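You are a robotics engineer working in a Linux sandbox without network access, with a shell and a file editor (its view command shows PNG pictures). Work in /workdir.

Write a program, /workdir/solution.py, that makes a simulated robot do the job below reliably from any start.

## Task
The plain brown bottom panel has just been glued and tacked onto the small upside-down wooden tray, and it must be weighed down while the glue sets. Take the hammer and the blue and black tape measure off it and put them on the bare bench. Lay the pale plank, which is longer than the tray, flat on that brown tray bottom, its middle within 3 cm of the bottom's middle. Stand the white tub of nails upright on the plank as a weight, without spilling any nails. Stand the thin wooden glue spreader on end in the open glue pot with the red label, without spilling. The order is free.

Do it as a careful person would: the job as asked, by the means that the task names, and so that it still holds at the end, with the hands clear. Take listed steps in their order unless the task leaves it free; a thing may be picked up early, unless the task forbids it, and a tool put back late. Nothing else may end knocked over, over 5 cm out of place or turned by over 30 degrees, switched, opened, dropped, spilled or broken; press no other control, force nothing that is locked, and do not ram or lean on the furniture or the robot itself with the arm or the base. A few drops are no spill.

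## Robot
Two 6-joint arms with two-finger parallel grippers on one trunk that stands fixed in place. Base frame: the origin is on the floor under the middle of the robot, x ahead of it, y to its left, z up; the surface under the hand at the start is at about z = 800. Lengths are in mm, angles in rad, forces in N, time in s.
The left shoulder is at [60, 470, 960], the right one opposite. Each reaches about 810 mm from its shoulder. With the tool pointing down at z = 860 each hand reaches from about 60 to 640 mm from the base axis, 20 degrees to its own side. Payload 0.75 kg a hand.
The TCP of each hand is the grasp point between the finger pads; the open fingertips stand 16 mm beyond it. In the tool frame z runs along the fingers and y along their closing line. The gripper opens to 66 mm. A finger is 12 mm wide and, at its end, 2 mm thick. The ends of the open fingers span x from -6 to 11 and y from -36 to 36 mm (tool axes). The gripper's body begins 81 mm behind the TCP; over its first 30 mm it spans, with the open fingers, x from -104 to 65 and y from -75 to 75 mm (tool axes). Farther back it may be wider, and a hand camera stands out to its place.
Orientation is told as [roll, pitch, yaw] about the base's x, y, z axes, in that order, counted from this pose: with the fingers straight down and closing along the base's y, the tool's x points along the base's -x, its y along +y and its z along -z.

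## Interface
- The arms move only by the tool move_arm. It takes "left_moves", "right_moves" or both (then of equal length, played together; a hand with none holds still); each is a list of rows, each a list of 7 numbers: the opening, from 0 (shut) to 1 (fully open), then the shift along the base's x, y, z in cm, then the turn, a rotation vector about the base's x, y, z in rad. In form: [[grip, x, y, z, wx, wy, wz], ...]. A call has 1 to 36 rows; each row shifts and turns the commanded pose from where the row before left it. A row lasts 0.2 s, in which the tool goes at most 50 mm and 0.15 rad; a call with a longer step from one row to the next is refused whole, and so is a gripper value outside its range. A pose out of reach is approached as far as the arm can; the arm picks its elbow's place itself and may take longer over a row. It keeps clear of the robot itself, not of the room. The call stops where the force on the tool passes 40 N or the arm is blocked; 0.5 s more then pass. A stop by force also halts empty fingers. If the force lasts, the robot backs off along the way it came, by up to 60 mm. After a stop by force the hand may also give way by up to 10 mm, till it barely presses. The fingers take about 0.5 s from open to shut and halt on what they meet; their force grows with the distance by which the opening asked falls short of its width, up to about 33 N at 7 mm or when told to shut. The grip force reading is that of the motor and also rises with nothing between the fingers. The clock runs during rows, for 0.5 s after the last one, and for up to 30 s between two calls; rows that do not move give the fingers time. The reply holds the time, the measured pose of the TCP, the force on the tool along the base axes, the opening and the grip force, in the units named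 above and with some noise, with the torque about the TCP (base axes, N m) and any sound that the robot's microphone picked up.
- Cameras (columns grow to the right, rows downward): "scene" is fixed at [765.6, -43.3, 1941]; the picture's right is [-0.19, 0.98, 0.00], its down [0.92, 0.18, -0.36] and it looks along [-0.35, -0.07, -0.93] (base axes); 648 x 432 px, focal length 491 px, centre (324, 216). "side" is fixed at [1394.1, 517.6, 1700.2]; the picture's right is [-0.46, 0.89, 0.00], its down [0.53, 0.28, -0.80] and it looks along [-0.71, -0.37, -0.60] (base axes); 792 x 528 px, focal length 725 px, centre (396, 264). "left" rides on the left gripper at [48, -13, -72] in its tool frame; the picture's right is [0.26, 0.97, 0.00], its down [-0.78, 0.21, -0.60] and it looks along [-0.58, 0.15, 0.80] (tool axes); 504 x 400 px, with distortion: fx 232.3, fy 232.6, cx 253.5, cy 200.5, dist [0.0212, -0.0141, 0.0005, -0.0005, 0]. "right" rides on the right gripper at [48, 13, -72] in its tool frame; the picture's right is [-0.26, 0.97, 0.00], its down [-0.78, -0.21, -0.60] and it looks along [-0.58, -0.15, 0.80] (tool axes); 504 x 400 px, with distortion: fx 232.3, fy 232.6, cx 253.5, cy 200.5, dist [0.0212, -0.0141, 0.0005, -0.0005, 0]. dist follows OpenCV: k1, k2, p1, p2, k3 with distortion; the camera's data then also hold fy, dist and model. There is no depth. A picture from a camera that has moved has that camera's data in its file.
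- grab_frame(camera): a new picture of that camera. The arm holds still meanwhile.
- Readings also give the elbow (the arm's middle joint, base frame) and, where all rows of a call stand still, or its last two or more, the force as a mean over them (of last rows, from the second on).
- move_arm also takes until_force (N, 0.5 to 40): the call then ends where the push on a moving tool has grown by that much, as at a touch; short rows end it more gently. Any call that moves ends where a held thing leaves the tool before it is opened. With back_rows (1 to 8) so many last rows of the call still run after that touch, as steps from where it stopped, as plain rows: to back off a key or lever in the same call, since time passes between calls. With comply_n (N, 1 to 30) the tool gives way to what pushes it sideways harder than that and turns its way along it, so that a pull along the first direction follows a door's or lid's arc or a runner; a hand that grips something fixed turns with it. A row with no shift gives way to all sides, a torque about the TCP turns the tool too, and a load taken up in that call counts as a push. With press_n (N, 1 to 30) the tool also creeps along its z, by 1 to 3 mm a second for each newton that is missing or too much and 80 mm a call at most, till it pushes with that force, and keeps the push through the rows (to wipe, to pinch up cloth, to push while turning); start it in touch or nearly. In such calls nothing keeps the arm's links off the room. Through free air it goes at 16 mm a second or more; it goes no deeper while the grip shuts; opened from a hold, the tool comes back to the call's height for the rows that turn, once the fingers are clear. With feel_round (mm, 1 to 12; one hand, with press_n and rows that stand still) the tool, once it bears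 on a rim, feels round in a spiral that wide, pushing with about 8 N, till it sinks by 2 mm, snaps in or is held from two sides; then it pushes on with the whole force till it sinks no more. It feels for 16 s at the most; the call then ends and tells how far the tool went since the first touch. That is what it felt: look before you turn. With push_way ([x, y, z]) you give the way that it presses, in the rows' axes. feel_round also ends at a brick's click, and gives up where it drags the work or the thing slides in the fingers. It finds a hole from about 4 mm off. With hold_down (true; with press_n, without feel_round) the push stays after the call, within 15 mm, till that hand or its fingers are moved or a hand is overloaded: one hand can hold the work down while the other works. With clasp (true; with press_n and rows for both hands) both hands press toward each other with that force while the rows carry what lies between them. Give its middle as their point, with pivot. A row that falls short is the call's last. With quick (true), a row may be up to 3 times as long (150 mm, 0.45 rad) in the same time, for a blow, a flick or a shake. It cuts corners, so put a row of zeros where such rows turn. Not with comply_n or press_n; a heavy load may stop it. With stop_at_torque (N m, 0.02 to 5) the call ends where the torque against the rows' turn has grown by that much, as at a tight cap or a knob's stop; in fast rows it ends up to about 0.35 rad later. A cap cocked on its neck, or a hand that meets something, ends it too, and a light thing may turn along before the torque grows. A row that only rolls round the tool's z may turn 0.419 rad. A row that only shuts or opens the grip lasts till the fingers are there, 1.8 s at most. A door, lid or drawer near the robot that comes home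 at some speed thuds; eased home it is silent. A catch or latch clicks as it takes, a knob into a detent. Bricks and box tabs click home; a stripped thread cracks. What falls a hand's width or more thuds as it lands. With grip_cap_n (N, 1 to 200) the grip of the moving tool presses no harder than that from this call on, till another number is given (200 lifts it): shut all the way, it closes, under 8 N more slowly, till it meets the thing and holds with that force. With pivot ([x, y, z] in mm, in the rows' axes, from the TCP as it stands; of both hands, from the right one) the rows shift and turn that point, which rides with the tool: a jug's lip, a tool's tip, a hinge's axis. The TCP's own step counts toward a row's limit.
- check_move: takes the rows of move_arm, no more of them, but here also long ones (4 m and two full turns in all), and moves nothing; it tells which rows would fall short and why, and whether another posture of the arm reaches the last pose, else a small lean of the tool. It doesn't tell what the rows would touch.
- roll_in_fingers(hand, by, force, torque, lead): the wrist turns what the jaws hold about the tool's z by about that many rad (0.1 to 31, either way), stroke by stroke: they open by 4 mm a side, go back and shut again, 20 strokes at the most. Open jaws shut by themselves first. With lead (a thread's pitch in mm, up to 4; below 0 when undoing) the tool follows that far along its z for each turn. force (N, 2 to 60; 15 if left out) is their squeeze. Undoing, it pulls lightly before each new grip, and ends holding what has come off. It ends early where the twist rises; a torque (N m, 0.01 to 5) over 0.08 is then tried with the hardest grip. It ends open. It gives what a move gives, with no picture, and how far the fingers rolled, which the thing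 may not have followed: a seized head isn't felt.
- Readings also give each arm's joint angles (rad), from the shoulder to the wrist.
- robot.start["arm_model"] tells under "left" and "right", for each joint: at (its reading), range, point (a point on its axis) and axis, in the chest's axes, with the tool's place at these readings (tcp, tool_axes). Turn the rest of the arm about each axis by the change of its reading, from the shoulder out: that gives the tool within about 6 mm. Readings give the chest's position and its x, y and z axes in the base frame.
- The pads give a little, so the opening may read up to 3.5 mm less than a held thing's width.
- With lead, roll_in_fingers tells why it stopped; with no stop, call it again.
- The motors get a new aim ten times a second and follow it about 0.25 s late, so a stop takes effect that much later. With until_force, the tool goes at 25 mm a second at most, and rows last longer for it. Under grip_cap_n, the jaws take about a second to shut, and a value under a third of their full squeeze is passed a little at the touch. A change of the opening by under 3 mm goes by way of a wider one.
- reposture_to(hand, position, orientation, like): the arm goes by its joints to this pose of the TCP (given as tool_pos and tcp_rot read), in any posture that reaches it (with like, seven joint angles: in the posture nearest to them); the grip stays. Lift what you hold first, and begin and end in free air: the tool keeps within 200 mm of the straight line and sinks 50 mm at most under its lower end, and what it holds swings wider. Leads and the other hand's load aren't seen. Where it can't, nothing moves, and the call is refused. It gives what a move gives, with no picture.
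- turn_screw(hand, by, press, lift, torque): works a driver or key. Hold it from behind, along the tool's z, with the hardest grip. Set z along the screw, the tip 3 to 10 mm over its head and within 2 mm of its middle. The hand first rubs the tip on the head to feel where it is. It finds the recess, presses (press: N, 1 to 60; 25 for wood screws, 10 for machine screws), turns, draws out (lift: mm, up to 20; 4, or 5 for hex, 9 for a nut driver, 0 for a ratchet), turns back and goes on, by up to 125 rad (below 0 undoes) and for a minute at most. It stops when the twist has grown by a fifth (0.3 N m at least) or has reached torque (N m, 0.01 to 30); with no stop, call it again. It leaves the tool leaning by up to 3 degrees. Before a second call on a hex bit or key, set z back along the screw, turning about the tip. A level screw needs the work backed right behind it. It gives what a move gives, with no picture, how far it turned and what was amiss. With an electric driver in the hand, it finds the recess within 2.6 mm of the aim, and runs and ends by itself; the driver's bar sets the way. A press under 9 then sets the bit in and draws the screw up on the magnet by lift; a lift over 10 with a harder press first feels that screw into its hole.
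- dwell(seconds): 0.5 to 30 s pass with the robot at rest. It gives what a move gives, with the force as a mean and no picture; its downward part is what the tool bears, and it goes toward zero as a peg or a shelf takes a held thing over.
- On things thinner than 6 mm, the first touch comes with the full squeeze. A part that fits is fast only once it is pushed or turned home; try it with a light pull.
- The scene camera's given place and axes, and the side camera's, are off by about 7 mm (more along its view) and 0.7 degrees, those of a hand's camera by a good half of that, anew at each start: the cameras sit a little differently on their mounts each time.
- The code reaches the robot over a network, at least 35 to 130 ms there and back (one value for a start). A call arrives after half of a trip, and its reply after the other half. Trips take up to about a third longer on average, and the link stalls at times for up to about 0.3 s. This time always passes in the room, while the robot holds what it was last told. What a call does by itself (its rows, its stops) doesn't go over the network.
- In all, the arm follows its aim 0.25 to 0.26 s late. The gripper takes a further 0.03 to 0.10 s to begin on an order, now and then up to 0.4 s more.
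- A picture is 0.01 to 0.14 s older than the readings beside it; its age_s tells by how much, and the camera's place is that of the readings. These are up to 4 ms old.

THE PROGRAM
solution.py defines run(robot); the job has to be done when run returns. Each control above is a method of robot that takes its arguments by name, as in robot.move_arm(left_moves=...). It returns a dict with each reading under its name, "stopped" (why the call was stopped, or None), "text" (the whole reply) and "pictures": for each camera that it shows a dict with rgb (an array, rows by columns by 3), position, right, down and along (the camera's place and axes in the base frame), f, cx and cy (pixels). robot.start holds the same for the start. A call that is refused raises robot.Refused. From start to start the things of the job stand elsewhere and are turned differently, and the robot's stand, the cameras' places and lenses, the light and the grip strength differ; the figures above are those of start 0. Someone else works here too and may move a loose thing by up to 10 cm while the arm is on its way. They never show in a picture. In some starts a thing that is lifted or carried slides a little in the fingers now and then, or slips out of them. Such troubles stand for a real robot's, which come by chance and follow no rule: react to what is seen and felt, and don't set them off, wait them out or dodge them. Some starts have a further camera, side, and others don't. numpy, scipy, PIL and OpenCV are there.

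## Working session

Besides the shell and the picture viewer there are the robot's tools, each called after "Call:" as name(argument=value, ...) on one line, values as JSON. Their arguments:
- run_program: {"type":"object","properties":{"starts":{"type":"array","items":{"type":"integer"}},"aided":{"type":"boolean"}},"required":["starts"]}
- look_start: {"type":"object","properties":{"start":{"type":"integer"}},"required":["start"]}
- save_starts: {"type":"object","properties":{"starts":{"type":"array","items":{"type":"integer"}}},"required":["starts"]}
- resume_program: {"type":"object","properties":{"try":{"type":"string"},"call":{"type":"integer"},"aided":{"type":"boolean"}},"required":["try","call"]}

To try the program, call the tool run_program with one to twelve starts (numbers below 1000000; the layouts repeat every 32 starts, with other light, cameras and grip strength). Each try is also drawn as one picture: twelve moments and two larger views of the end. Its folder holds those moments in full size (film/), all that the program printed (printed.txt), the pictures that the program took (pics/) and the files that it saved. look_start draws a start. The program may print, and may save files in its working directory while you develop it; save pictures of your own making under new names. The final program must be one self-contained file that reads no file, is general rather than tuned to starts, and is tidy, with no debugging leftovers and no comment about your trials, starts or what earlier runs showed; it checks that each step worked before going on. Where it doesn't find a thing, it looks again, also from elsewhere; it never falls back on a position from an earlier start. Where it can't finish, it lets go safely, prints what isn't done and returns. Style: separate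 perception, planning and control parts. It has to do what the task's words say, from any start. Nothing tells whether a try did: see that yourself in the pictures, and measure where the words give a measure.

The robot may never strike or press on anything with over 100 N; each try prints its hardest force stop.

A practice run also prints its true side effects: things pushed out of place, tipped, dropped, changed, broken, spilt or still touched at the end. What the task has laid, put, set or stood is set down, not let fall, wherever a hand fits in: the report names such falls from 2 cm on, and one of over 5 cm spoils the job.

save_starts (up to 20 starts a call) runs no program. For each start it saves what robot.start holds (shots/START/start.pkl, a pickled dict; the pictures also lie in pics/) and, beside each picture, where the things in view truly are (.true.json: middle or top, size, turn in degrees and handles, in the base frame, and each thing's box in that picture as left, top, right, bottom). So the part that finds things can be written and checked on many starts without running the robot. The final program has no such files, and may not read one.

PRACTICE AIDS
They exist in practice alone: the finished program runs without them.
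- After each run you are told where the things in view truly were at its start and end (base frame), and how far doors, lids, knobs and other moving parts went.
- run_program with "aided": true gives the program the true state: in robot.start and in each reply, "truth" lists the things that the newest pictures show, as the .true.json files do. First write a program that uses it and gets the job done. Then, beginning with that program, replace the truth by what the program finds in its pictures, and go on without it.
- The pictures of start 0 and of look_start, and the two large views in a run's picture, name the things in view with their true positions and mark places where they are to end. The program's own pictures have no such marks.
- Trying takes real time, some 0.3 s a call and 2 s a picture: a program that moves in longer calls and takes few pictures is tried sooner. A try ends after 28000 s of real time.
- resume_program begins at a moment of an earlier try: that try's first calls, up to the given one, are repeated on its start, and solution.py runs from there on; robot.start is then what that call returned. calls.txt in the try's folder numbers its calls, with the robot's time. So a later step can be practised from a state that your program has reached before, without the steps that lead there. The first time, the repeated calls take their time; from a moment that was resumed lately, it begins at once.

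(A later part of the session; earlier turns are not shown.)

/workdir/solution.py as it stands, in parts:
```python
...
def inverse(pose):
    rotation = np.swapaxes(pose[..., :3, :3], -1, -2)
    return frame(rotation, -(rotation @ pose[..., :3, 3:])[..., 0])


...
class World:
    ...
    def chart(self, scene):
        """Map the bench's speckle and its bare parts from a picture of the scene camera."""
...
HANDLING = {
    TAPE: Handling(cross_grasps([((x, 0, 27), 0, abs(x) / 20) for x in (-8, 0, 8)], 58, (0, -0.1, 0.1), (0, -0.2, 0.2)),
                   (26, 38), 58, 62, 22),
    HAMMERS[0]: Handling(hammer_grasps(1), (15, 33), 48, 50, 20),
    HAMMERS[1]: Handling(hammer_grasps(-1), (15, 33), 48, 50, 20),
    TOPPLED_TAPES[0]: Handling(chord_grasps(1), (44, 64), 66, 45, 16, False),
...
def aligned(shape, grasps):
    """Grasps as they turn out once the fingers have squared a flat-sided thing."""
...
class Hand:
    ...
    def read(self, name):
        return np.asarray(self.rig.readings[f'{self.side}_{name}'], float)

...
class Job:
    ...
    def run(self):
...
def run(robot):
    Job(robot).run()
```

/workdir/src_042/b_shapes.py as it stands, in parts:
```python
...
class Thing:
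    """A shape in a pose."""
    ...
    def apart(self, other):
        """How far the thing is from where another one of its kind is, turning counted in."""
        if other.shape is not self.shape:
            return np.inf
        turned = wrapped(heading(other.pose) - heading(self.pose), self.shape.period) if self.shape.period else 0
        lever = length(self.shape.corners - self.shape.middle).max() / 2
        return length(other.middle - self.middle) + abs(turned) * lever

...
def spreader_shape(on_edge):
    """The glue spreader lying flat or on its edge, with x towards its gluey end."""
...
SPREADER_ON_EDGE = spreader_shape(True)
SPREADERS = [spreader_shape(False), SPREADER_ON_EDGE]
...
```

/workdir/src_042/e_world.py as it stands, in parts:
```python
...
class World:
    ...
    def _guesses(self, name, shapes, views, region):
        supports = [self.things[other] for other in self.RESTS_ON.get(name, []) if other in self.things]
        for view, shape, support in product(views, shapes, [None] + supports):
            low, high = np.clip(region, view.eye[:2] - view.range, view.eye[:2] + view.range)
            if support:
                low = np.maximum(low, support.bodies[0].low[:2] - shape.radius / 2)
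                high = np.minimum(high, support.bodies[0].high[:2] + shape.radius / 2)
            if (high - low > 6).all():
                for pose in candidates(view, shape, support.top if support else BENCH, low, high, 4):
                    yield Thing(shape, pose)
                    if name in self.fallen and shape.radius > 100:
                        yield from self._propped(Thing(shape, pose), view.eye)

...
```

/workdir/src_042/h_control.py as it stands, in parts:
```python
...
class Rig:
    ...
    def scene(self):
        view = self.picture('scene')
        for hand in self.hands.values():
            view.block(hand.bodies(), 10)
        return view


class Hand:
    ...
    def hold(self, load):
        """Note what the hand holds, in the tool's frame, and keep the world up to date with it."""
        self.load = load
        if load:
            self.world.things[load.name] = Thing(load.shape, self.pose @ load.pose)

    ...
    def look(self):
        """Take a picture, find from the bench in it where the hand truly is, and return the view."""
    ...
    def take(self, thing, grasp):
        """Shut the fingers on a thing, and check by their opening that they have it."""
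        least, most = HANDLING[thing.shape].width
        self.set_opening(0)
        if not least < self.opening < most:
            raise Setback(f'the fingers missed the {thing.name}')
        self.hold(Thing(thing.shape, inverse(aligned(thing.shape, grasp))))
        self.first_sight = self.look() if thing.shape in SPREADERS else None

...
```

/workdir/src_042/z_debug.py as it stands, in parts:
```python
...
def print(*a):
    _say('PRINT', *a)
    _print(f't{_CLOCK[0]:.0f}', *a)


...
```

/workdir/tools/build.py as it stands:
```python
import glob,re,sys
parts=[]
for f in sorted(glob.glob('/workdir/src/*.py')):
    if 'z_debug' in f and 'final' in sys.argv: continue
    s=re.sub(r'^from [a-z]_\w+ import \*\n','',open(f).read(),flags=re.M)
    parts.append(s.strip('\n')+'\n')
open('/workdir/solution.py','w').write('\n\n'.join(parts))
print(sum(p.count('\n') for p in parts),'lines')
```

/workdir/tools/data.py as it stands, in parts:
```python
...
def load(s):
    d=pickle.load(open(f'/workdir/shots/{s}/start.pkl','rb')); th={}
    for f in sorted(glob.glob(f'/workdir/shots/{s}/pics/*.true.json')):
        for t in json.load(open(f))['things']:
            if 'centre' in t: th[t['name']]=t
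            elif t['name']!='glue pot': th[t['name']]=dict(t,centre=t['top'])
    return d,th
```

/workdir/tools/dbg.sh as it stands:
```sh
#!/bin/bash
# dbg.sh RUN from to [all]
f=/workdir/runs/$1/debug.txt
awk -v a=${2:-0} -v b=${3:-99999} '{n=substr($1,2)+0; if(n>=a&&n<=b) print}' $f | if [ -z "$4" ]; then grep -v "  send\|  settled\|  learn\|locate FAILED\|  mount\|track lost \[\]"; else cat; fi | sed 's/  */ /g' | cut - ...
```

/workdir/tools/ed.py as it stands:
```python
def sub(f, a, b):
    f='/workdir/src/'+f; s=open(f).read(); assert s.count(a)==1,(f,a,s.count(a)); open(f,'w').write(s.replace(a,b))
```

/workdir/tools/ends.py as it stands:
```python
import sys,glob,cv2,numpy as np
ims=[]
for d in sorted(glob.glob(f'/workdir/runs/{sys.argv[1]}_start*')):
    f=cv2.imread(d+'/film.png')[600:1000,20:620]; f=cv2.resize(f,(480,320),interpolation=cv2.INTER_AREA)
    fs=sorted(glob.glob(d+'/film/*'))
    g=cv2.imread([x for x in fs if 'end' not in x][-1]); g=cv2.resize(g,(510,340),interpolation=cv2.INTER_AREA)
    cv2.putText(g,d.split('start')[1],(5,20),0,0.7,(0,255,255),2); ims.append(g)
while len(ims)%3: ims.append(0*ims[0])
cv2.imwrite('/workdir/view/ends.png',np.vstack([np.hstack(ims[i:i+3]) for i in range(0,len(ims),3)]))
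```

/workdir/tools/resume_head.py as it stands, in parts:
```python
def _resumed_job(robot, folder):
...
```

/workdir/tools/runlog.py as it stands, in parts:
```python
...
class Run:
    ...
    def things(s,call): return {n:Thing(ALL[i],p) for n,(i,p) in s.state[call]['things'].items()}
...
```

View /workdir/view/f.png

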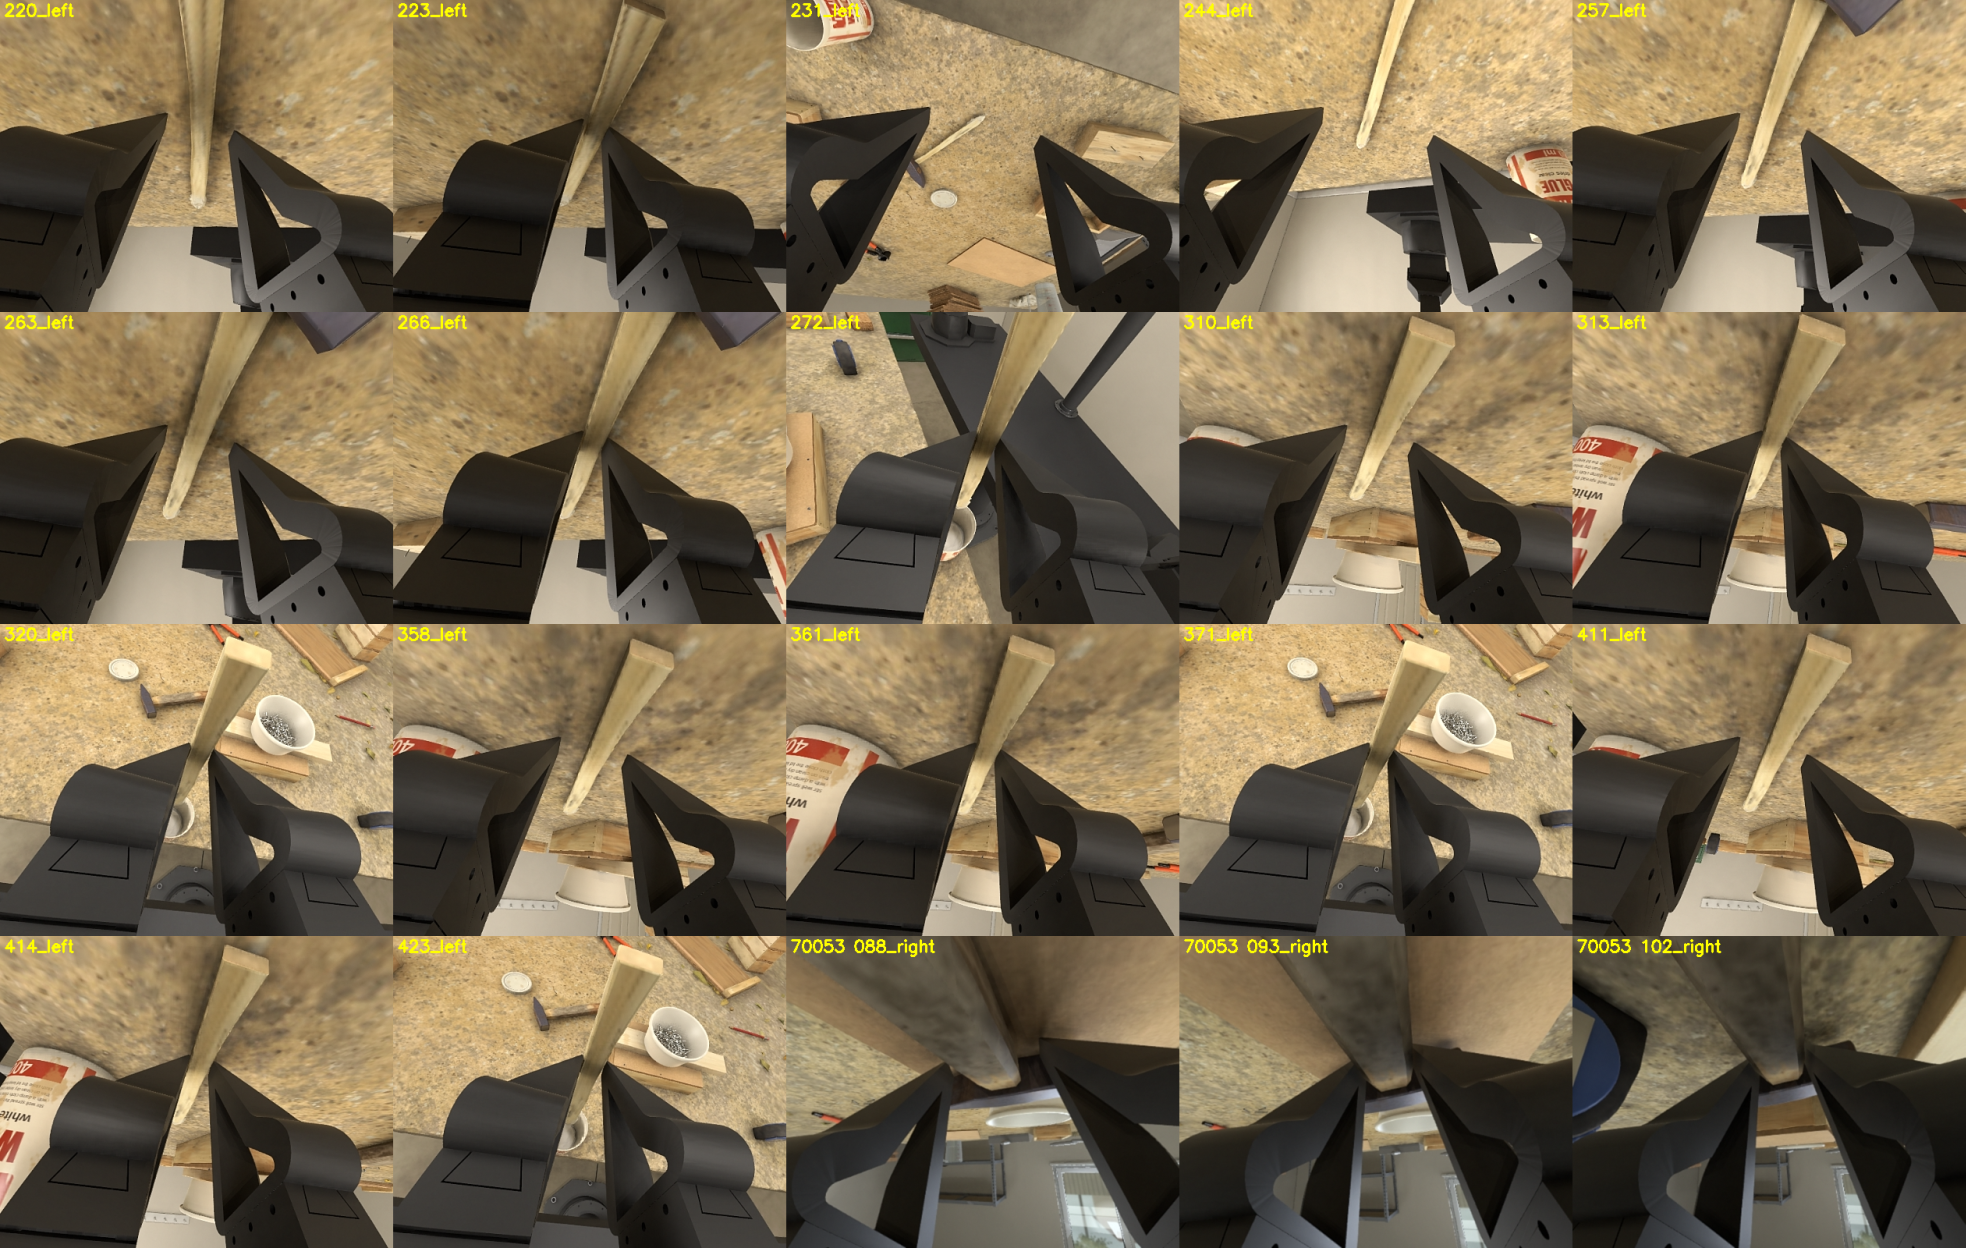

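```bash
cd /workdir/tools && export OMP_NUM_THREADS=1 && python3 - <<'EOF'
from ed import sub
import inspect; print(inspect.getsource(sub))
EOF
grep -n "\.apart(" ../src/*.py; grep -n "SPREADER_ON_EDGE\|MOST_TRIES" ../src/*.py
```

```text
def sub(f, a, b):
    f='/workdir/src/'+f; s=open(f).read(); assert s.count(a)==1,(f,a,s.count(a)); open(f,'w').write(s.replace(a,b))

../src/i_job.py:176:        if thing.apart(world.things[name]) > 12:
../src/i_job.py:185:                if (name in watched and name in world.lost) or thing.apart(world.things[name]) > 15]
../src/b_shapes.py:139:SPREADER_ON_EDGE = spreader_shape(True)
../src/b_shapes.py:140:SPREADERS = [spreader_shape(False), SPREADER_ON_EDGE]
../src/e_world.py:190:        on_edge = (sought and name in self.fallen) or (last and last.shape is SPREADER_ON_EDGE)
../src/e_world.py:191:        return [shape for shape in SHAPES[name] if on_edge or shape is not SPREADER_ON_EDGE]
../src/i_job.py:11:    MOST_TRIES = 7
../src/i_job.py:60:            if self.world.knows(name) and self.tries[name] < self.MOST_TRIES:
../src/i_job.py:72:        sought = [name for name in SHAPES if not world.knows(name) and self.searches[name] < self.MOST_TRIES]
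```

```bash
cd /workdir/tools && export OMP_NUM_THREADS=1 && python3 - <<'EOF'
from ed import sub
sub('e_world.py',"if name in self.fallen and shape.radius > 100:","if name in self.fallen and shape.radius > 100 and shape is not SPREADER_ON_EDGE:")
sub('b_shapes.py',"""        if other.shape is not self.shape:
            return np.inf""","""        if other.shape is not self.shape and not {self.shape, other.shape} <= set(SPREADERS):
            return np.inf""")
sub('i_job.py',"MOST_TRIES = 7","MOST_TRIES = 9")
EOF
python3 roll0.py | grep -v guess; python3 edge0.py
```

```text
scene flat [385. 528. 804.] rpy [ 0.   0.  88.4] edges 0.94 w 1.00 col 1.114322 surplus 0.65
set()
tour edge [385. 527. 808.] rpy [ 0.  0. 88.] edges 0.89 w 2.42 col 1.1059495 surplus 0.60
levelled edge [385. 527. 808.] rpy [ 0.  0. 88.] edges 0.89 w 2.42 col 1.1061325 surplus 0.60
247 tool z [ 0.1  0.5 -0.9] y [-1.   0.1 -0. ] tips [426. 480. 805.]
276 tool z [ 0.5  0.5 -0.8] y [-0.8 -0.2 -0.6] tips [362. 463. 837.]
281 tool z [ 0.5  0.5 -0.8] y [-0.8 -0.2 -0.6] tips [370. 467. 830.]
302 tool z [ 0.6  0.4 -0.8] y [0.8 0.  0.6] tips [362. 468. 842.]
311 tool z [ 0.5  0.4 -0.8] y [ 0.8 -0.   0.6] tips [382. 481. 814.]
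338 tool z [ 0.4  0.3 -0.9] y [-0.9 -0.1 -0.4] tips [392. 478. 812.]
361 tool z [ 0.5  0.5 -0.7] y [0.6 0.3 0.7] tips [390. 471. 822.]
388 tool z [-0.   0.5 -0.9] y [-1. -0. -0.] tips [415. 471. 805.]
scene edge [403. 508. 808.] 140.4 edges 0.98 w 1.00 col 0.9996207 surplus 0.63 [(np.float32(0.98), np.float64(1.0))]
set()
304_left located True
307_left located True
tour edge [405. 507. 808.] 140.5 edges 0.91 w 2.59 col 1.0153227 surplus 0.57 [(np.float32(0.99), np.float64(1.0)), (np.float32(0.86), np.float64(1.0)), (np.float32(0.87), np.float64(0.59))]
316_left located True
known edge [405. 507. 808.] 140.5 edges 0.98 w 0.79 col 1.0387616 surplus 0.65 [(np.float32(0.98), np.float64(0.79))]
refit edge [406. 505. 808.] 140.5 edges 1.00 w 0.79 col 1.1300917 surplus 0.72 [(np.float32(1.0), np.float64(0.79))]
tracked edge [406. 505. 808.] 140.5 edges 1.00 w 0.79 col 1.1300917 surplus 0.72 [(np.float32(1.0), np.float64(0.79))]
set()
```

```bash
cd /workdir && grep -h "TAKEN glue" runs/0[2-4]*/debug.txt | awk '{printf "%.0f\n",$7}' | sort -n | uniq -c; grep "TAKEN glue" runs/0[2-4]*/debug.txt | awk '$7<12' 
```

```text
      2 7
     96 13
     55 14
runs/033_start30313/debug.txt:[306 t635] TAKEN glue spreader open 6.8 grip 33.2
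runs/041_start60925/debug.txt:[33 t638] TAKEN glue spreader open 6.6 grip 33.2
```

```bash
cd /workdir/tools && export OMP_NUM_THREADS=1 && python3 - <<'EOF'
from ed import sub
sub('b_shapes.py',"""SPREADER_ON_EDGE = spreader_shape(True)
SPREADERS = [spreader_shape(False), SPREADER_ON_EDGE]""","""SPREADERS = SPREADER_FLAT, SPREADER_ON_EDGE = spreader_shape(False), spreader_shape(True)""")
sub('h_control.py','''        """Shut the fingers on a thing, and check by their opening that they have it."""
        least, most = HANDLING[thing.shape].width
''','''        """Shut the fingers on a thing. Their opening tells whether they have it, and how the spreader lies."""
        shape = thing.shape
        least, most = HANDLING[shape].width
''')
sub('h_control.py','''        self.hold(Thing(thing.shape, inverse(aligned(thing.shape, grasp))))
        self.first_sight = self.look() if thing.shape in SPREADERS else None''','''        if shape in SPREADERS:
            shape = SPREADER_FLAT if self.opening > 10 else SPREADER_ON_EDGE
        self.hold(Thing(shape, inverse(aligned(shape, grasp))))
        self.first_sight = self.look() if shape in SPREADERS else None''')
EOF
cd /workdir; grep -n "SPREADERS" src/*.py; sed -n 228,250p runs/042_start70275/calls.txt | tr '\n' ';'
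python3 tools/build.py && cat tools/resume_head.py >> solution.py && cat >> solution.py <<'EOF'


def _run(robot):
    job = _resumed_job(robot, '043_start70275')
    log, states = pickle.load(open('/workdir/runs/043_start70275/log.pkl', 'rb'))
    scenes = [s for s in states if s['camera'] == 'scene']
    w = job.world
    w.things = {n: Thing(_ALL[i], p) for n, (i, p) in scenes[-1]['things'].items()}
    i, p = scenes[1]['things']['glue spreader']
    w.things['glue spreader'] = Thing(_ALL[i], p)
    w.lost.add('glue spreader'); w.fallen.add('glue spreader')
    w.chart(job.rig.scene())
    job.run()
EOF
```

```text
src/b_shapes.py:48:        if other.shape is not self.shape and not {self.shape, other.shape} <= set(SPREADERS):
src/b_shapes.py:139:SPREADERS = SPREADER_FLAT, SPREADER_ON_EDGE = spreader_shape(False), spreader_shape(True)
src/b_shapes.py:142:          'hammer': HAMMERS, 'glue pot': [POT], 'glue spreader': SPREADERS}
src/c_view.py:284:    step = 2.5 if shape in SPREADERS else 3.0
src/e_world.py:109:        upended = thing.shape in SPREADERS and thing.top > BENCH + POT.height
src/g_plan.py:116:    **dict.fromkeys(SPREADERS, Handling(spreader_grasps(), (4, 22), 40, 45, 22))}
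src/g_plan.py:277:            legs = [Leg(first), Leg(last, not load or load.shape in SPREADERS), Leg(end)]
src/h_control.py:181:        if shape in SPREADERS:
src/h_control.py:184:        self.first_sight = self.look() if shape in SPREADERS else None
src/i_job.py:174:        if seen.shape in SPREADERS and abs(slide) < 36:
228 447.1 s grab_frame;229 448.4 s move_arm;230 448.5 s grab_frame;231 450.6 s move_arm;232 451.6 s move_arm;233 454.3 s move_arm;234 455.2 s move_arm;235 459.1 s move_arm;236 460.1 s move_arm;237 460.1 s grab_frame;238 468.5 s move_arm;239 469.3 s move_arm;240 469.4 s grab_frame;241 473.1 s move_arm;242 473.2 s grab_frame;243 478.9 s move_arm;244 482.3 s move_arm;245 482.4 s grab_frame;246 485.9 s move_arm;247 486.0 s grab_frame;248 491.6 s move_arm;249 506.3 s move_arm;250 509.1 s move_arm;2117 lines
```

Call:
resume_program(try="042_start70275", call=236, aided=true)

```text
start 70275: the program ran to its end; ended at 557 s after 60 calls; force stops 0; side effects: none; picture: runs/044_start70275/film.png
truly, at the start (base frame, mm): tape measure middle [414.0, -32.0, 885.0], turned 96.0 degrees; concrete bench top [930.0, 60.0, 800.0], turned 90.0 degrees; hammer middle [499.0, -38.0, 863.0], turned 90.0 degrees; plank middle [264.0, 73.0, 810.0], turned 90.0 degrees; tray bottom middle [474.0, 10.0, 849.0], turned 90.0 degrees; nail tub middle [527.0, 264.0, 827.0], turned 78.0 degrees; glue spreader middle [423.0, 532.0, 805.0], turned -91.0 degrees; glue pot top [357.0, 253.0, 804.0], turned -34.0 degrees; tray frame middle [474.0, 10.0, 823.0], turned 90.0 degrees; glue pot middle [357.0, 253.0, 858.0], turned -34.0 degrees
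truly, at the end (base frame, mm): tape measure middle [451.0, -243.0, 833.0], turned 96.0 degrees; concrete bench top [930.0, 60.0, 800.0], turned 90.0 degrees; hammer middle [371.0, -267.0, 811.0], turned 94.0 degrees; plank middle [472.0, 10.0, 862.0], turned 104.0 degrees; tray bottom middle [474.0, 10.0, 849.0], turned 90.0 degrees; nail tub middle [474.0, 9.0, 899.0], turned 64.0 degrees; glue spreader middle [350.0, 268.0, 898.0], turned 113.0 degrees; glue pot top [357.0, 253.0, 804.0], turned -34.0 degrees; timber block middle [350.0, 800.0, 822.0], turned 95.0 degrees; short slat middle [300.0, -950.0, 806.0], turned 86.0 degrees; sanding block middle [310.0, -570.0, 815.0], turned 98.0 degrees; short slat middle [370.0, -955.0, 806.0], turned 93.0 degrees
t557 cpu 27 calls 61
```

```bash
cd /workdir && W=230 tools/dbg.sh 044_start70275 0 400; python3 tools/build.py final && awk 'length>120' solution.py | wc -l && python3 -c "import ast;ast.parse(open('solution.py').read())"; grep -n "pickle\|open(\|truth\|debug" solution.py; md5sum solution.py; cp solution.py solution_045.py.bak; rm -rf src_045; cp -r src src_045; diff solution.py solution_042.py.bak
```

```text
[7 t465] change 0.0
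[7 t465] change 0.0
[7 t465] track lost ['glue spreader'] ['tray [471. 18. 826.] 91', 'plank [468. 18. 862.] 105', 'nail tub [471. 16. 899.] -15', 'tape meas [ 449. -233. 834.] 96', 'hammer [ 370. -258. 812.] -85', 'glue pot [353. 257. 858.] 0', 'glu
[7 t465] find ['glue spre [385. 528. 804.] 88']
[18 t496] find ['glue spre [385. 527. 808.] 88']
[18 t496] PLAN glue spreader pot_goal ('left', 0.6, 'tips', array([-42., 0., 5.]), 'z', array([ 5. , 0. , -8.7]), 'direct', True)
[35 t520] HELD glue spre [383. 528. 803.] 89 tilt 0.2 TRUE [388.0, 522.0, 804.0] yaw -92.0 tilt 179 z [798.0, 810.0] open 13.7
[35 t520] TAKEN glue spreader open 13.7 grip 32.9
[41 t533] HELD glue spre [ 349. 256. 1057.] -40 tilt 90.4 TRUE [355.0, 250.0, 1061.0] yaw 122.0 tilt 86 z [957.0, 1164.0] open 13.6
[42 t533] swung False
[55 t548] LOWERED [ 1.8 -1. -4.9 -1.2 -0.2 0.8] glue spre [355. 255. 904.] -81
[60 t557] change 0.89
[60 t557] change 0.06
[60 t557] PRINT cpu 27 calls 61
2006 lines
0
890bdbeeea2f033fbd7c5fe13921beb0  solution.py
239c239
<         if other.shape is not self.shape and not {self.shape, other.shape} <= set(SPREADERS):
---
>         if other.shape is not self.shape:
330c330,331
< SPREADERS = SPREADER_FLAT, SPREADER_ON_EDGE = spreader_shape(False), spreader_shape(True)
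---
> SPREADER_ON_EDGE = spreader_shape(True)
> SPREADERS = [spreader_shape(False), SPREADER_ON_EDGE]
994c995
<                     if name in self.fallen and shape.radius > 100 and shape is not SPREADER_ON_EDGE:
---
>                     if name in self.fallen and shape.radius > 100:
1747,1749c1748,1749
<         """Shut the fingers on a thing. Their opening tells whether they have it, and how the spreader lies."""
<         shape = thing.shape
<         least, most = HANDLING[shape].width
---
>         """Shut the fingers on a thing, and check by their opening that they have it."""
>         least, most = HANDLING[thing.shape].width
1753,1756c1753,1754
<         if shape in SPREADERS:
<             shape = SPREADER_FLAT if self.opening > 10 else SPREADER_ON_EDGE
<         self.hold(Thing(shape, inverse(aligned(shape, grasp))))
<         self.first_sight = self.look() if shape in SPREADERS else None
---
>         self.hold(Thing(thing.shape, inverse(aligned(thing.shape, grasp))))
>         self.first_sight = self.look() if thing.shape in SPREADERS else None
1807c1805
<     MOST_TRIES = 9
---
>     MOST_TRIES = 7
```

Call:
run_program(starts=[70423,70460,70497,70534,70571,70608,70645,70682,70719,70756,70793])

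```text
start 70423: the program ran to its end; ended at 580 s after 306 calls; force stops 0; side effects: none; picture: runs/045_start70423/film.png
truly, at the start (base frame, mm): tape measure middle [511.0, -148.0, 885.0], turned 90.0 degrees; concrete bench top [980.0, 10.0, 800.0], turned 90.0 degrees; hammer middle [586.0, -136.0, 863.0], turned 90.0 degrees; plank middle [383.0, -229.0, 810.0], turned 90.0 degrees; tray bottom middle [560.0, -88.0, 849.0], turned 90.0 degrees; nail tub middle [592.0, 247.0, 827.0], turned -28.0 degrees; glue spreader middle [419.0, 347.0, 805.0], turned 82.0 degrees; glue pot top [334.0, 204.0, 804.0], turned 160.0 degrees; glue pot middle [334.0, 204.0, 858.0], turned 160.0 degrees; sanding block middle [360.0, -620.0, 815.0], turned 98.0 degrees; tray frame middle [530.0, -685.0, 823.0], turned 94.0 degrees; short slat middle [350.0, -1000.0, 806.0], turned 86.0 degrees; long slat middle [495.0, -960.0, 806.0], turned 88.0 degrees; short slat middle [420.0, -1005.0, 806.0], turned 93.0 degrees; tray frame middle [560.0, -88.0, 823.0], turned 90.0 degrees; long slat middle [570.0, -965.0, 806.0], turned 92.0 degrees
truly, at the end (base frame, mm): tape measure middle [575.0, -383.0, 833.0], turned 99.0 degrees; concrete bench top [980.0, 10.0, 800.0], turned 90.0 degrees; hammer middle [490.0, -375.0, 811.0], turned 75.0 degrees; plank middle [561.0, -88.0, 862.0], turned 90.0 degrees; tray bottom middle [560.0, -88.0, 849.0], turned 90.0 degrees; nail tub middle [561.0, -87.0, 899.0], turned -88.0 degrees; glue spreader middle [350.0, 209.0, 897.0], turned 20.0 degrees; glue pot top [334.0, 204.0, 804.0], turned 160.0 degrees; timber block middle [400.0, 750.0, 822.0], turned 95.0 degrees; sanding block middle [360.0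, -620.0, 815.0], turned 98.0 degrees
Setback: the tape measure slipped out of the fingers
Not where it was: glue spreader

start 70460: the program ran to its end; ended at 491 s after 269 calls; force stops 0; side effects: none; picture: runs/045_start70460/film.png
truly, at the start (base frame, mm): tape measure middle [510.0, -193.0, 885.0], turned 90.0 degrees; concrete bench top [980.0, 60.0, 800.0], turned 90.0 degrees; hammer middle [585.0, -181.0, 863.0], turned 90.0 degrees; plank middle [365.0, -271.0, 810.0], turned 90.0 degrees; tray bottom middle [560.0, -133.0, 849.0], turned 90.0 degrees; nail tub middle [590.0, 152.0, 827.0], turned 129.0 degrees; glue spreader middle [365.0, 373.0, 805.0], turned -150.0 degrees; glue pot top [362.0, 91.0, 804.0], turned -72.0 degrees; glue pot middle [362.0, 91.0, 858.0], turned -72.0 degrees; tray frame middle [560.0, -133.0, 823.0], turned 90.0 degrees; dry leaf middle [668.0, -380.0, 805.0], turned 26.0 degrees; sanding block middle [360.0, -570.0, 815.0], turned 98.0 degrees
truly, at the end (base frame, mm): tape measure middle [484.0, -459.0, 833.0], turned 15.0 degrees; hammer middle [619.0, -449.0, 811.0], turned 126.0 degrees; plank middle [560.0, -131.0, 862.0], turned 90.0 degrees; tray bottom middle [560.0, -133.0, 849.0], turned 90.0 degrees; nail tub middle [559.0, -131.0, 899.0], turned 90.0 degrees; glue spreader middle [354.0, 77.0, 898.0], turned -122.0 degrees; glue pot top [362.0, 91.0, 804.0], turned -72.0 degrees; short slat middle [350.0, -950.0, 806.0], turned 86.0 degrees; sanding block middle [360.0, -570.0, 815.0], turned 98.0 degrees

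start 70497: the program ran to its end; ended at 608 s after 330 calls; force stops 4, the hardest at 40 N; side effects: none; picture: runs/045_start70497/film.png
truly, at the start (base frame, mm): tape measure middle [535.0, -100.0, 885.0], turned 90.0 degrees; concrete bench top [930.0, 10.0, 800.0], turned 90.0 degrees; hammer middle [610.0, -88.0, 863.0], turned 90.0 degrees; plank middle [319.0, -13.0, 810.0], turned 90.0 degrees; tray bottom middle [585.0, -40.0, 849.0], turned 90.0 degrees; nail tub middle [622.0, 215.0, 827.0], turned 72.0 degrees; glue spreader middle [420.0, 425.0, 805.0], turned 144.0 degrees; glue pot top [418.0, 250.0, 804.0], turned 18.0 degrees; sanding block middle [310.0, -620.0, 815.0], turned 98.0 degrees; tray frame middle [480.0, -685.0, 823.0], turned 94.0 degrees; glue pot middle [418.0, 250.0, 858.0], turned 18.0 degrees; long slat middle [445.0, -960.0, 806.0], turned 88.0 degrees; short slat middle [300.0, -1000.0, 806.0], turned 86.0 degrees; dry leaf middle [655.0, -622.0, 803.0], turned 33.0 degrees; short slat middle [370.0, -1005.0, 806.0], turned 93.0 degrees; long slat middle [520.0, -965.0, 806.0], turned 92.0 degrees
truly, at the end (base frame, mm): tape measure middle [505.0, -267.0, 833.0], turned 90.0 degrees; concrete bench top [930.0, 10.0, 800.0], turned 90.0 degrees; hammer middle [388.0, -351.0, 811.0], turned 85.0 degrees; plank middle [587.0, -41.0, 862.0], turned 76.0 degrees; tray bottom middle [585.0, -40.0, 849.0], turned 90.0 degrees; nail tub middle [588.0, -42.0, 899.0], turned 10.0 degrees; glue spreader middle [415.0, 234.0, 898.0], turned -107.0 degrees; glue pot top [418.0, 250.0, 804.0], turned 18.0 degrees; timber block middle [350.0, 750.0, 822.0], turned 95.0 degrees; sanding block middle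 [310.0, -620.0, 815.0], turned 98.0 degrees; short slat middle [300.0, -1000.0, 806.0], turned 86.0 degrees
truly, parts that move: pincers handle turns from 0 (shut) to 32 (open) degrees: 25 at the start, 25 to 25 on the way, 25 at the end
Setback: the right arm stopped in row 4 (right hand): the force on the tool passed its limit at 40 N (the readings are from after the stop); the commanded pose is now the measured one
Setback: the right arm stopped in row 4 (right hand): the force on the tool passed its limit at 40 N (the readings are from after the stop); the commanded pose is now the measured one
Setback: the right arm stopped in row 4 (right hand): the force on the tool passed its limit at 40 N (the readings are from after the stop); the commanded pose is now the measured one
Setback: the right arm stopped in row 6 (right hand): the force on the tool passed its limit at 40 N (the readings are from after the stop); the commanded pose is now the measured one
Setback: the glue spreader has swung in the fingers

start 70534: the program ran to its end; ended at 510 s after 264 calls; force stops 0; side effects: none; picture: runs/045_start70534/film.png
truly, at the start (base frame, mm): tape measure middle [510.0, -221.0, 885.0], turned 90.0 degrees; concrete bench top [980.0, 60.0, 800.0], turned 90.0 degrees; hammer middle [585.0, -209.0, 863.0], turned 90.0 degrees; plank middle [433.0, -201.0, 810.0], turned 90.0 degrees; tray bottom middle [560.0, -161.0, 849.0], turned 90.0 degrees; nail tub middle [611.0, 125.0, 827.0], turned 60.0 degrees; glue spreader middle [458.0, 330.0, 805.0], turned -46.0 degrees; glue pot top [455.0, 156.0, 804.0], turned 88.0 degrees; glue pot middle [455.0, 156.0, 858.0], turned 88.0 degrees; tray frame middle [560.0, -161.0, 823.0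], turned 90.0 degrees; sanding block middle [360.0, -570.0, 815.0], turned 98.0 degrees; dry leaf middle [668.0, -380.0, 805.0], turned 26.0 degrees
truly, at the end (base frame, mm): tape measure middle [350.0, -370.0, 833.0], turned 90.0 degrees; hammer middle [440.0, -452.0, 811.0], turned 15.0 degrees; plank middle [559.0, -163.0, 862.0], turned 90.0 degrees; tray bottom middle [560.0, -161.0, 849.0], turned 90.0 degrees; nail tub middle [557.0, -163.0, 899.0], turned 2.0 degrees; glue spreader middle [458.0, 179.0, 903.0], turned 83.0 degrees; glue pot top [455.0, 156.0, 804.0], turned 88.0 degrees; short slat middle [350.0, -950.0, 806.0], turned 86.0 degrees

start 70571: the program ran to its end; ended at 650 s after 310 calls; force stops 0; side effects: none; picture: runs/045_start70571/film.png
truly, at the start (base frame, mm): tape measure middle [457.0, -85.0, 885.0], turned -91.0 degrees; concrete bench top [930.0, 60.0, 800.0], turned 90.0 degrees; hammer middle [535.0, -84.0, 863.0], turned 90.0 degrees; plank middle [354.0, -146.0, 810.0], turned 90.0 degrees; tray bottom middle [510.0, -36.0, 849.0], turned 90.0 degrees; nail tub middle [571.0, 208.0, 827.0], turned 164.0 degrees; glue spreader middle [421.0, 441.0, 805.0], turned 33.0 degrees; glue pot middle [313.0, 242.0, 858.0], turned -54.0 degrees; tray frame middle [510.0, -36.0, 823.0], turned 90.0 degrees; twig middle [672.0, 265.0, 801.0], turned 29.0 degrees
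truly, at the end (base frame, mm): tape measure middle [540.0, -377.0, 833.0], turned -90.0 degrees; concrete bench top [930.0, 60.0, 800.0], turned 90.0 degrees; hammer middle [453.0, -370.0, 811.0], turned 81.0 degrees; plank middle [512.0, -47.0, 862.0], turned 90.0 degrees; tray bottom middle [510.0, -36.0, 849.0], turned 90.0 degrees; nail tub middle [512.0, -46.0, 899.0], turned 147.0 degrees; glue spreader middle [327.0, 232.0, 898.0], turned -47.0 degrees; timber block middle [350.0, 800.0, 822.0], turned 95.0 degrees; sanding block middle [310.0, -570.0, 815.0], turned 98.0 degrees; short slat middle [300.0, -950.0, 806.0], turned 86.0 degrees; short slat middle [370.0, -955.0, 806.0], turned 93.0 degrees
Setback: the plank slipped out of the fingers
Setback: the plank slipped out of the fingers

start 70608: the program ran to its end; ended at 668 s after 310 calls; force stops 0; side effects: none; picture: runs/045_start70608/film.png
truly, at the start (base frame, mm): tape measure middle [460.0, -67.0, 885.0], turned 90.0 degrees; concrete bench top [930.0, 10.0, 800.0], turned 90.0 degrees; hammer middle [536.0, -55.0, 863.0], turned 90.0 degrees; plank middle [278.0, 21.0, 810.0], turned 90.0 degrees; tray bottom middle [510.0, -7.0, 849.0], turned 90.0 degrees; nail tub middle [531.0, 219.0, 827.0], turned 164.0 degrees; glue spreader middle [506.0, 453.0, 805.0], turned -125.0 degrees; glue pot top [380.0, 304.0, 804.0], turned -156.0 degrees; glue pot middle [380.0, 304.0, 858.0], turned -156.0 degrees; tray frame middle [510.0, -7.0, 823.0], turned 90.0 degrees; glue pot lid middle [650.0, 400.0, 805.0], turned 90.0 degrees
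truly, at the end (base frame, mm): tape measure middle [491.0, -260.0, 833.0], turned 89.0 degrees; hammer middle [406.0, -282.0, 811.0], turned 97.0 degrees; plank middle [509.0, -8.0, 862.0], turned 76.0 degrees; tray bottom middle [510.0, -7.0, 849.0], turned 90.0 degrees; nail tub middle [508.0, -7.0, 899.0], turned -165.0 degrees; glue spreader middle [384.0, 320.0, 897.0], turned 78.0 degrees; glue pot top [380.0, 304.0, 804.0], turned -155.0 degrees; timber block middle [350.0, 750.0, 822.0], turned 95.0 degrees; sanding block middle [310.0, -620.0, 815.0], turned 98.0 degrees; short slat middle [300.0, -1000.0, 806.0], turned 86.0 degrees
Setback: the hammer slipped out of the fingers
Not where it was: hammer
Setback: the way to the hammer has to be planned anew

start 70645: the program ran to its end; ended at 517 s after 273 calls; force stops 0; side effects: none; picture: runs/045_start70645/film.png
truly, at the start (base frame, mm): tape measure middle [460.0, -80.0, 885.0], turned 90.0 degrees; concrete bench top [930.0, 60.0, 800.0], turned 90.0 degrees; hammer middle [535.0, -68.0, 863.0], turned 90.0 degrees; plank middle [274.0, -79.0, 810.0], turned 90.0 degrees; tray bottom middle [510.0, -20.0, 849.0], turned 90.0 degrees; nail tub middle [489.0, 216.0, 827.0], turned -152.0 degrees; glue spreader middle [454.0, 455.0, 805.0], turned 141.0 degrees; glue pot top [284.0, 224.0, 804.0], turned -38.0 degrees; glue pot middle [284.0, 224.0, 858.0], turned -38.0 degrees; tray frame middle [510.0, -20.0, 823.0], turned 90.0 degrees; glue pot lid middle [650.0, 450.0, 805.0], turned 90.0 degrees
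truly, at the end (base frame, mm): tape measure middle [603.0, -216.0, 833.0], turned 60.0 degrees; concrete bench top [930.0, 60.0, 800.0], turned 90.0 degrees; hammer middle [460.0, -219.0, 811.0], turned 155.0 degrees; plank middle [512.0, -21.0, 862.0], turned 83.0 degrees; tray bottom middle [510.0, -20.0, 849.0], turned 90.0 degrees; nail tub middle [512.0, -26.0, 899.0], turned -147.0 degrees; glue spreader middle [299.0, 218.0, 898.0], turned -28.0 degrees; glue pot top [284.0, 224.0, 804.0], turned -38.0 degrees; timber block middle [350.0, 800.0, 822.0], turned 95.0 degrees; short slat middle [300.0, -950.0, 806.0], turned 86.0 degrees; sanding block middle [310.0, -570.0, 815.0], turned 98.0 degrees; short slat middle [370.0, -955.0, 806.0], turned 93.0 degrees

start 70682: the program ran to its end; ended at 522 s after 298 calls; force stops 2, the hardest at 40 N; side effects: none; picture: runs/045_start70682/film.png
truly, at the start (base frame, mm): tape measure middle [510.0, -107.0, 885.0], turned 90.0 degrees; concrete bench top [980.0, 60.0, 800.0], turned 90.0 degrees; hammer middle [585.0, -95.0, 863.0], turned 90.0 degrees; plank middle [405.0, -178.0, 810.0], turned 90.0 degrees; tray bottom middle [560.0, -47.0, 849.0], turned 90.0 degrees; nail tub middle [605.0, 185.0, 827.0], turned -105.0 degrees; glue spreader middle [412.0, 475.0, 805.0], turned -137.0 degrees; glue pot top [405.0, 328.0, 804.0], turned -18.0 degrees; glue pot middle [405.0, 328.0, 858.0], turned -18.0 degrees; tray frame middle [560.0, -47.0, 823.0], turned 90.0 degrees
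truly, at the end (base frame, mm): tape measure middle [576.0, -360.0, 833.0], turned 75.0 degrees; concrete bench top [980.0, 60.0, 800.0], turned 90.0 degrees; hammer middle [429.0, 155.0, 811.0], turned 95.0 degrees; plank middle [561.0, -49.0, 862.0], turned 76.0 degrees; tray bottom middle [560.0, -47.0, 849.0], turned 90.0 degrees; nail tub middle [562.0, -49.0, 899.0], turned -70.0 degrees; glue spreader middle [411.0, 313.0, 898.0], turned -67.0 degrees; glue pot top [405.0, 328.0, 804.0], turned -17.0 degrees; timber block middle [400.0, 800.0, 822.0], turned 95.0 degrees; short slat middle [350.0, -950.0, 806.0], turned 86.0 degrees; sanding block middle [360.0, -570.0, 815.0], turned 98.0 degrees
Setback: the left arm stopped in row 5 (left hand): the force on the tool passed its limit at 40 N (the readings are from after the stop); the commanded pose is now the measured one
Setback: the left arm stopped in row 4 (left hand): the force on the tool passed its limit at 40 N (the readings are from after the stop); the commanded pose is now the measured one
Not where it was: plank

start 70719: the program ran to its end; ended at 466 s after 270 calls; force stops 0; side effects: none; picture: runs/045_start70719/film.png
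truly, at the start (base frame, mm): tape measure middle [391.0, 0.0, 885.0], turned 90.0 degrees; concrete bench top [930.0, 110.0, 800.0], turned 90.0 degrees; hammer middle [466.0, 12.0, 863.0], turned 90.0 degrees; plank middle [310.0, -15.0, 810.0], turned 90.0 degrees; tray bottom middle [441.0, 60.0, 849.0], turned 90.0 degrees; nail tub middle [425.0, 288.0, 827.0], turned -12.0 degrees; glue spreader middle [433.0, 452.0, 805.0], turned -142.0 degrees; glue pot top [276.0, 359.0, 804.0], turned -124.0 degrees; tray frame middle [441.0, 60.0, 823.0], turned 90.0 degrees; nail middle [372.0, 153.0, 842.0], turned 90.0 degrees; glue pot middle [276.0, 359.0, 858.0], turned -124.0 degrees
truly, at the end (base frame, mm): tape measure middle [527.0, -206.0, 833.0], turned 76.0 degrees; concrete bench top [930.0, 110.0, 800.0], turned 90.0 degrees; hammer middle [612.0, 242.0, 811.0], turned 105.0 degrees; plank middle [441.0, 59.0, 862.0], turned 90.0 degrees; tray bottom middle [441.0, 60.0, 849.0], turned 90.0 degrees; nail tub middle [449.0, 60.0, 899.0], turned -26.0 degrees; glue spreader middle [285.0, 338.0, 905.0], turned -72.0 degrees; glue pot top [276.0, 359.0, 804.0], turned -124.0 degrees; timber block middle [350.0, 850.0, 822.0], turned 95.0 degrees; short slat middle [300.0, -900.0, 806.0], turned 86.0 degrees; short slat middle [370.0, -905.0, 806.0], turned 93.0 degrees; sanding block middle [310.0, -520.0, 815.0], turned 98.0 degrees
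truly, parts that move: pincers handle turns from 0 (shut) to 32 (open) degrees: 25 at the start, 25 to 25 on the way, 25 at the end

start 70756: the program ran to its end; ended at 423 s after 227 calls; force stops 0; side effects: none; picture: runs/045_start70756/film.png
truly, at the start (base frame, mm): tape measure middle [460.0, -98.0, 885.0], turned 90.0 degrees; concrete bench top [930.0, 60.0, 800.0], turned 90.0 degrees; hammer middle [535.0, -86.0, 863.0], turned 90.0 degrees; plank middle [284.0, 3.0, 810.0], turned 90.0 degrees; tray bottom middle [510.0, -38.0, 849.0], turned 90.0 degrees; nail tub middle [500.0, 229.0, 827.0], turned 114.0 degrees; glue spreader middle [371.0, 393.0, 805.0], turned 178.0 degrees; glue pot top [344.0, 255.0, 804.0], turned 27.0 degrees; glue pot middle [344.0, 255.0, 858.0], turned 27.0 degrees; tray frame middle [510.0, -38.0, 823.0], turned 90.0 degrees; glue pot lid middle [650.0, 450.0, 805.0], turned 90.0 degrees
truly, at the end (base frame, mm): tape measure middle [474.0, -286.0, 833.0], turned 91.0 degrees; concrete bench top [930.0, 60.0, 800.0], turned 90.0 degrees; hammer middle [382.0, -326.0, 811.0], turned 96.0 degrees; plank middle [510.0, -40.0, 862.0], turned 90.0 degrees; tray bottom middle [509.0, -38.0, 849.0], turned 90.0 degrees; nail tub middle [516.0, -50.0, 899.0], turned 132.0 degrees; glue spreader middle [354.0, 242.0, 898.0], turned -59.0 degrees; glue pot top [344.0, 255.0, 804.0], turned 27.0 degrees; sanding block middle [310.0, -570.0, 815.0], turned 98.0 degrees; short slat middle [300.0, -950.0, 806.0], turned 86.0 degrees

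start 70793: the program ran to its end; ended at 526 s after 280 calls; force stops 0; side effects: none; picture: runs/045_start70793/film.png
truly, at the start (base frame, mm): tape measure middle [510.0, -153.0, 885.0], turned 90.0 degrees; concrete bench top [980.0, 60.0, 800.0], turned 90.0 degrees; hammer middle [585.0, -141.0, 863.0], turned 90.0 degrees; plank middle [371.0, -154.0, 810.0], turned 90.0 degrees; tray bottom middle [560.0, -93.0, 849.0], turned 90.0 degrees; nail tub middle [551.0, 174.0, 827.0], turned 75.0 degrees; glue spreader middle [407.0, 419.0, 805.0], turned 105.0 degrees; glue pot top [402.0, 223.0, 804.0], turned -159.0 degrees; sanding block middle [360.0, -570.0, 815.0], turned 98.0 degrees; glue pot middle [402.0, 223.0, 858.0], turned -159.0 degrees; tray frame middle [530.0, -635.0, 823.0], turned 94.0 degrees; short slat middle [350.0, -950.0, 806.0], turned 86.0 degrees; long slat middle [495.0, -910.0, 806.0], turned 88.0 degrees; short slat middle [420.0, -955.0, 806.0], turned 93.0 degrees; long slat middle [570.0, -915.0, 806.0], turned 92.0 degrees; tray frame middle [560.0, -93.0, 823.0], turned 90.0 degrees
truly, at the end (base frame, mm): tape measure middle [546.0, -396.0, 833.0], turned 90.0 degrees; concrete bench top [980.0, 60.0, 800.0], turned 90.0 degrees; hammer middle [448.0, -363.0, 811.0], turned 61.0 degrees; plank middle [562.0, -93.0, 862.0], turned 90.0 degrees; tray bottom middle [560.0, -93.0, 849.0], turned 90.0 degrees; nail tub middle [562.0, -93.0, 899.0], turned 44.0 degrees; glue spreader middle [418.0, 226.0, 897.0], turned 15.0 degrees; glue pot top [402.0, 223.0, 804.0], turned -159.0 degrees; timber block middle [400.0, 800.0, 822.0], turned 95.0 degrees; short slat middle [350.0, -950.0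, 806.0], turned 86.0 degrees; sanding block middle [360.0, -570.0, 815.0], turned 98.0 degrees
```

```bash
cd /workdir && python3 tools/ends.py 045
```

```text
(no output)
```

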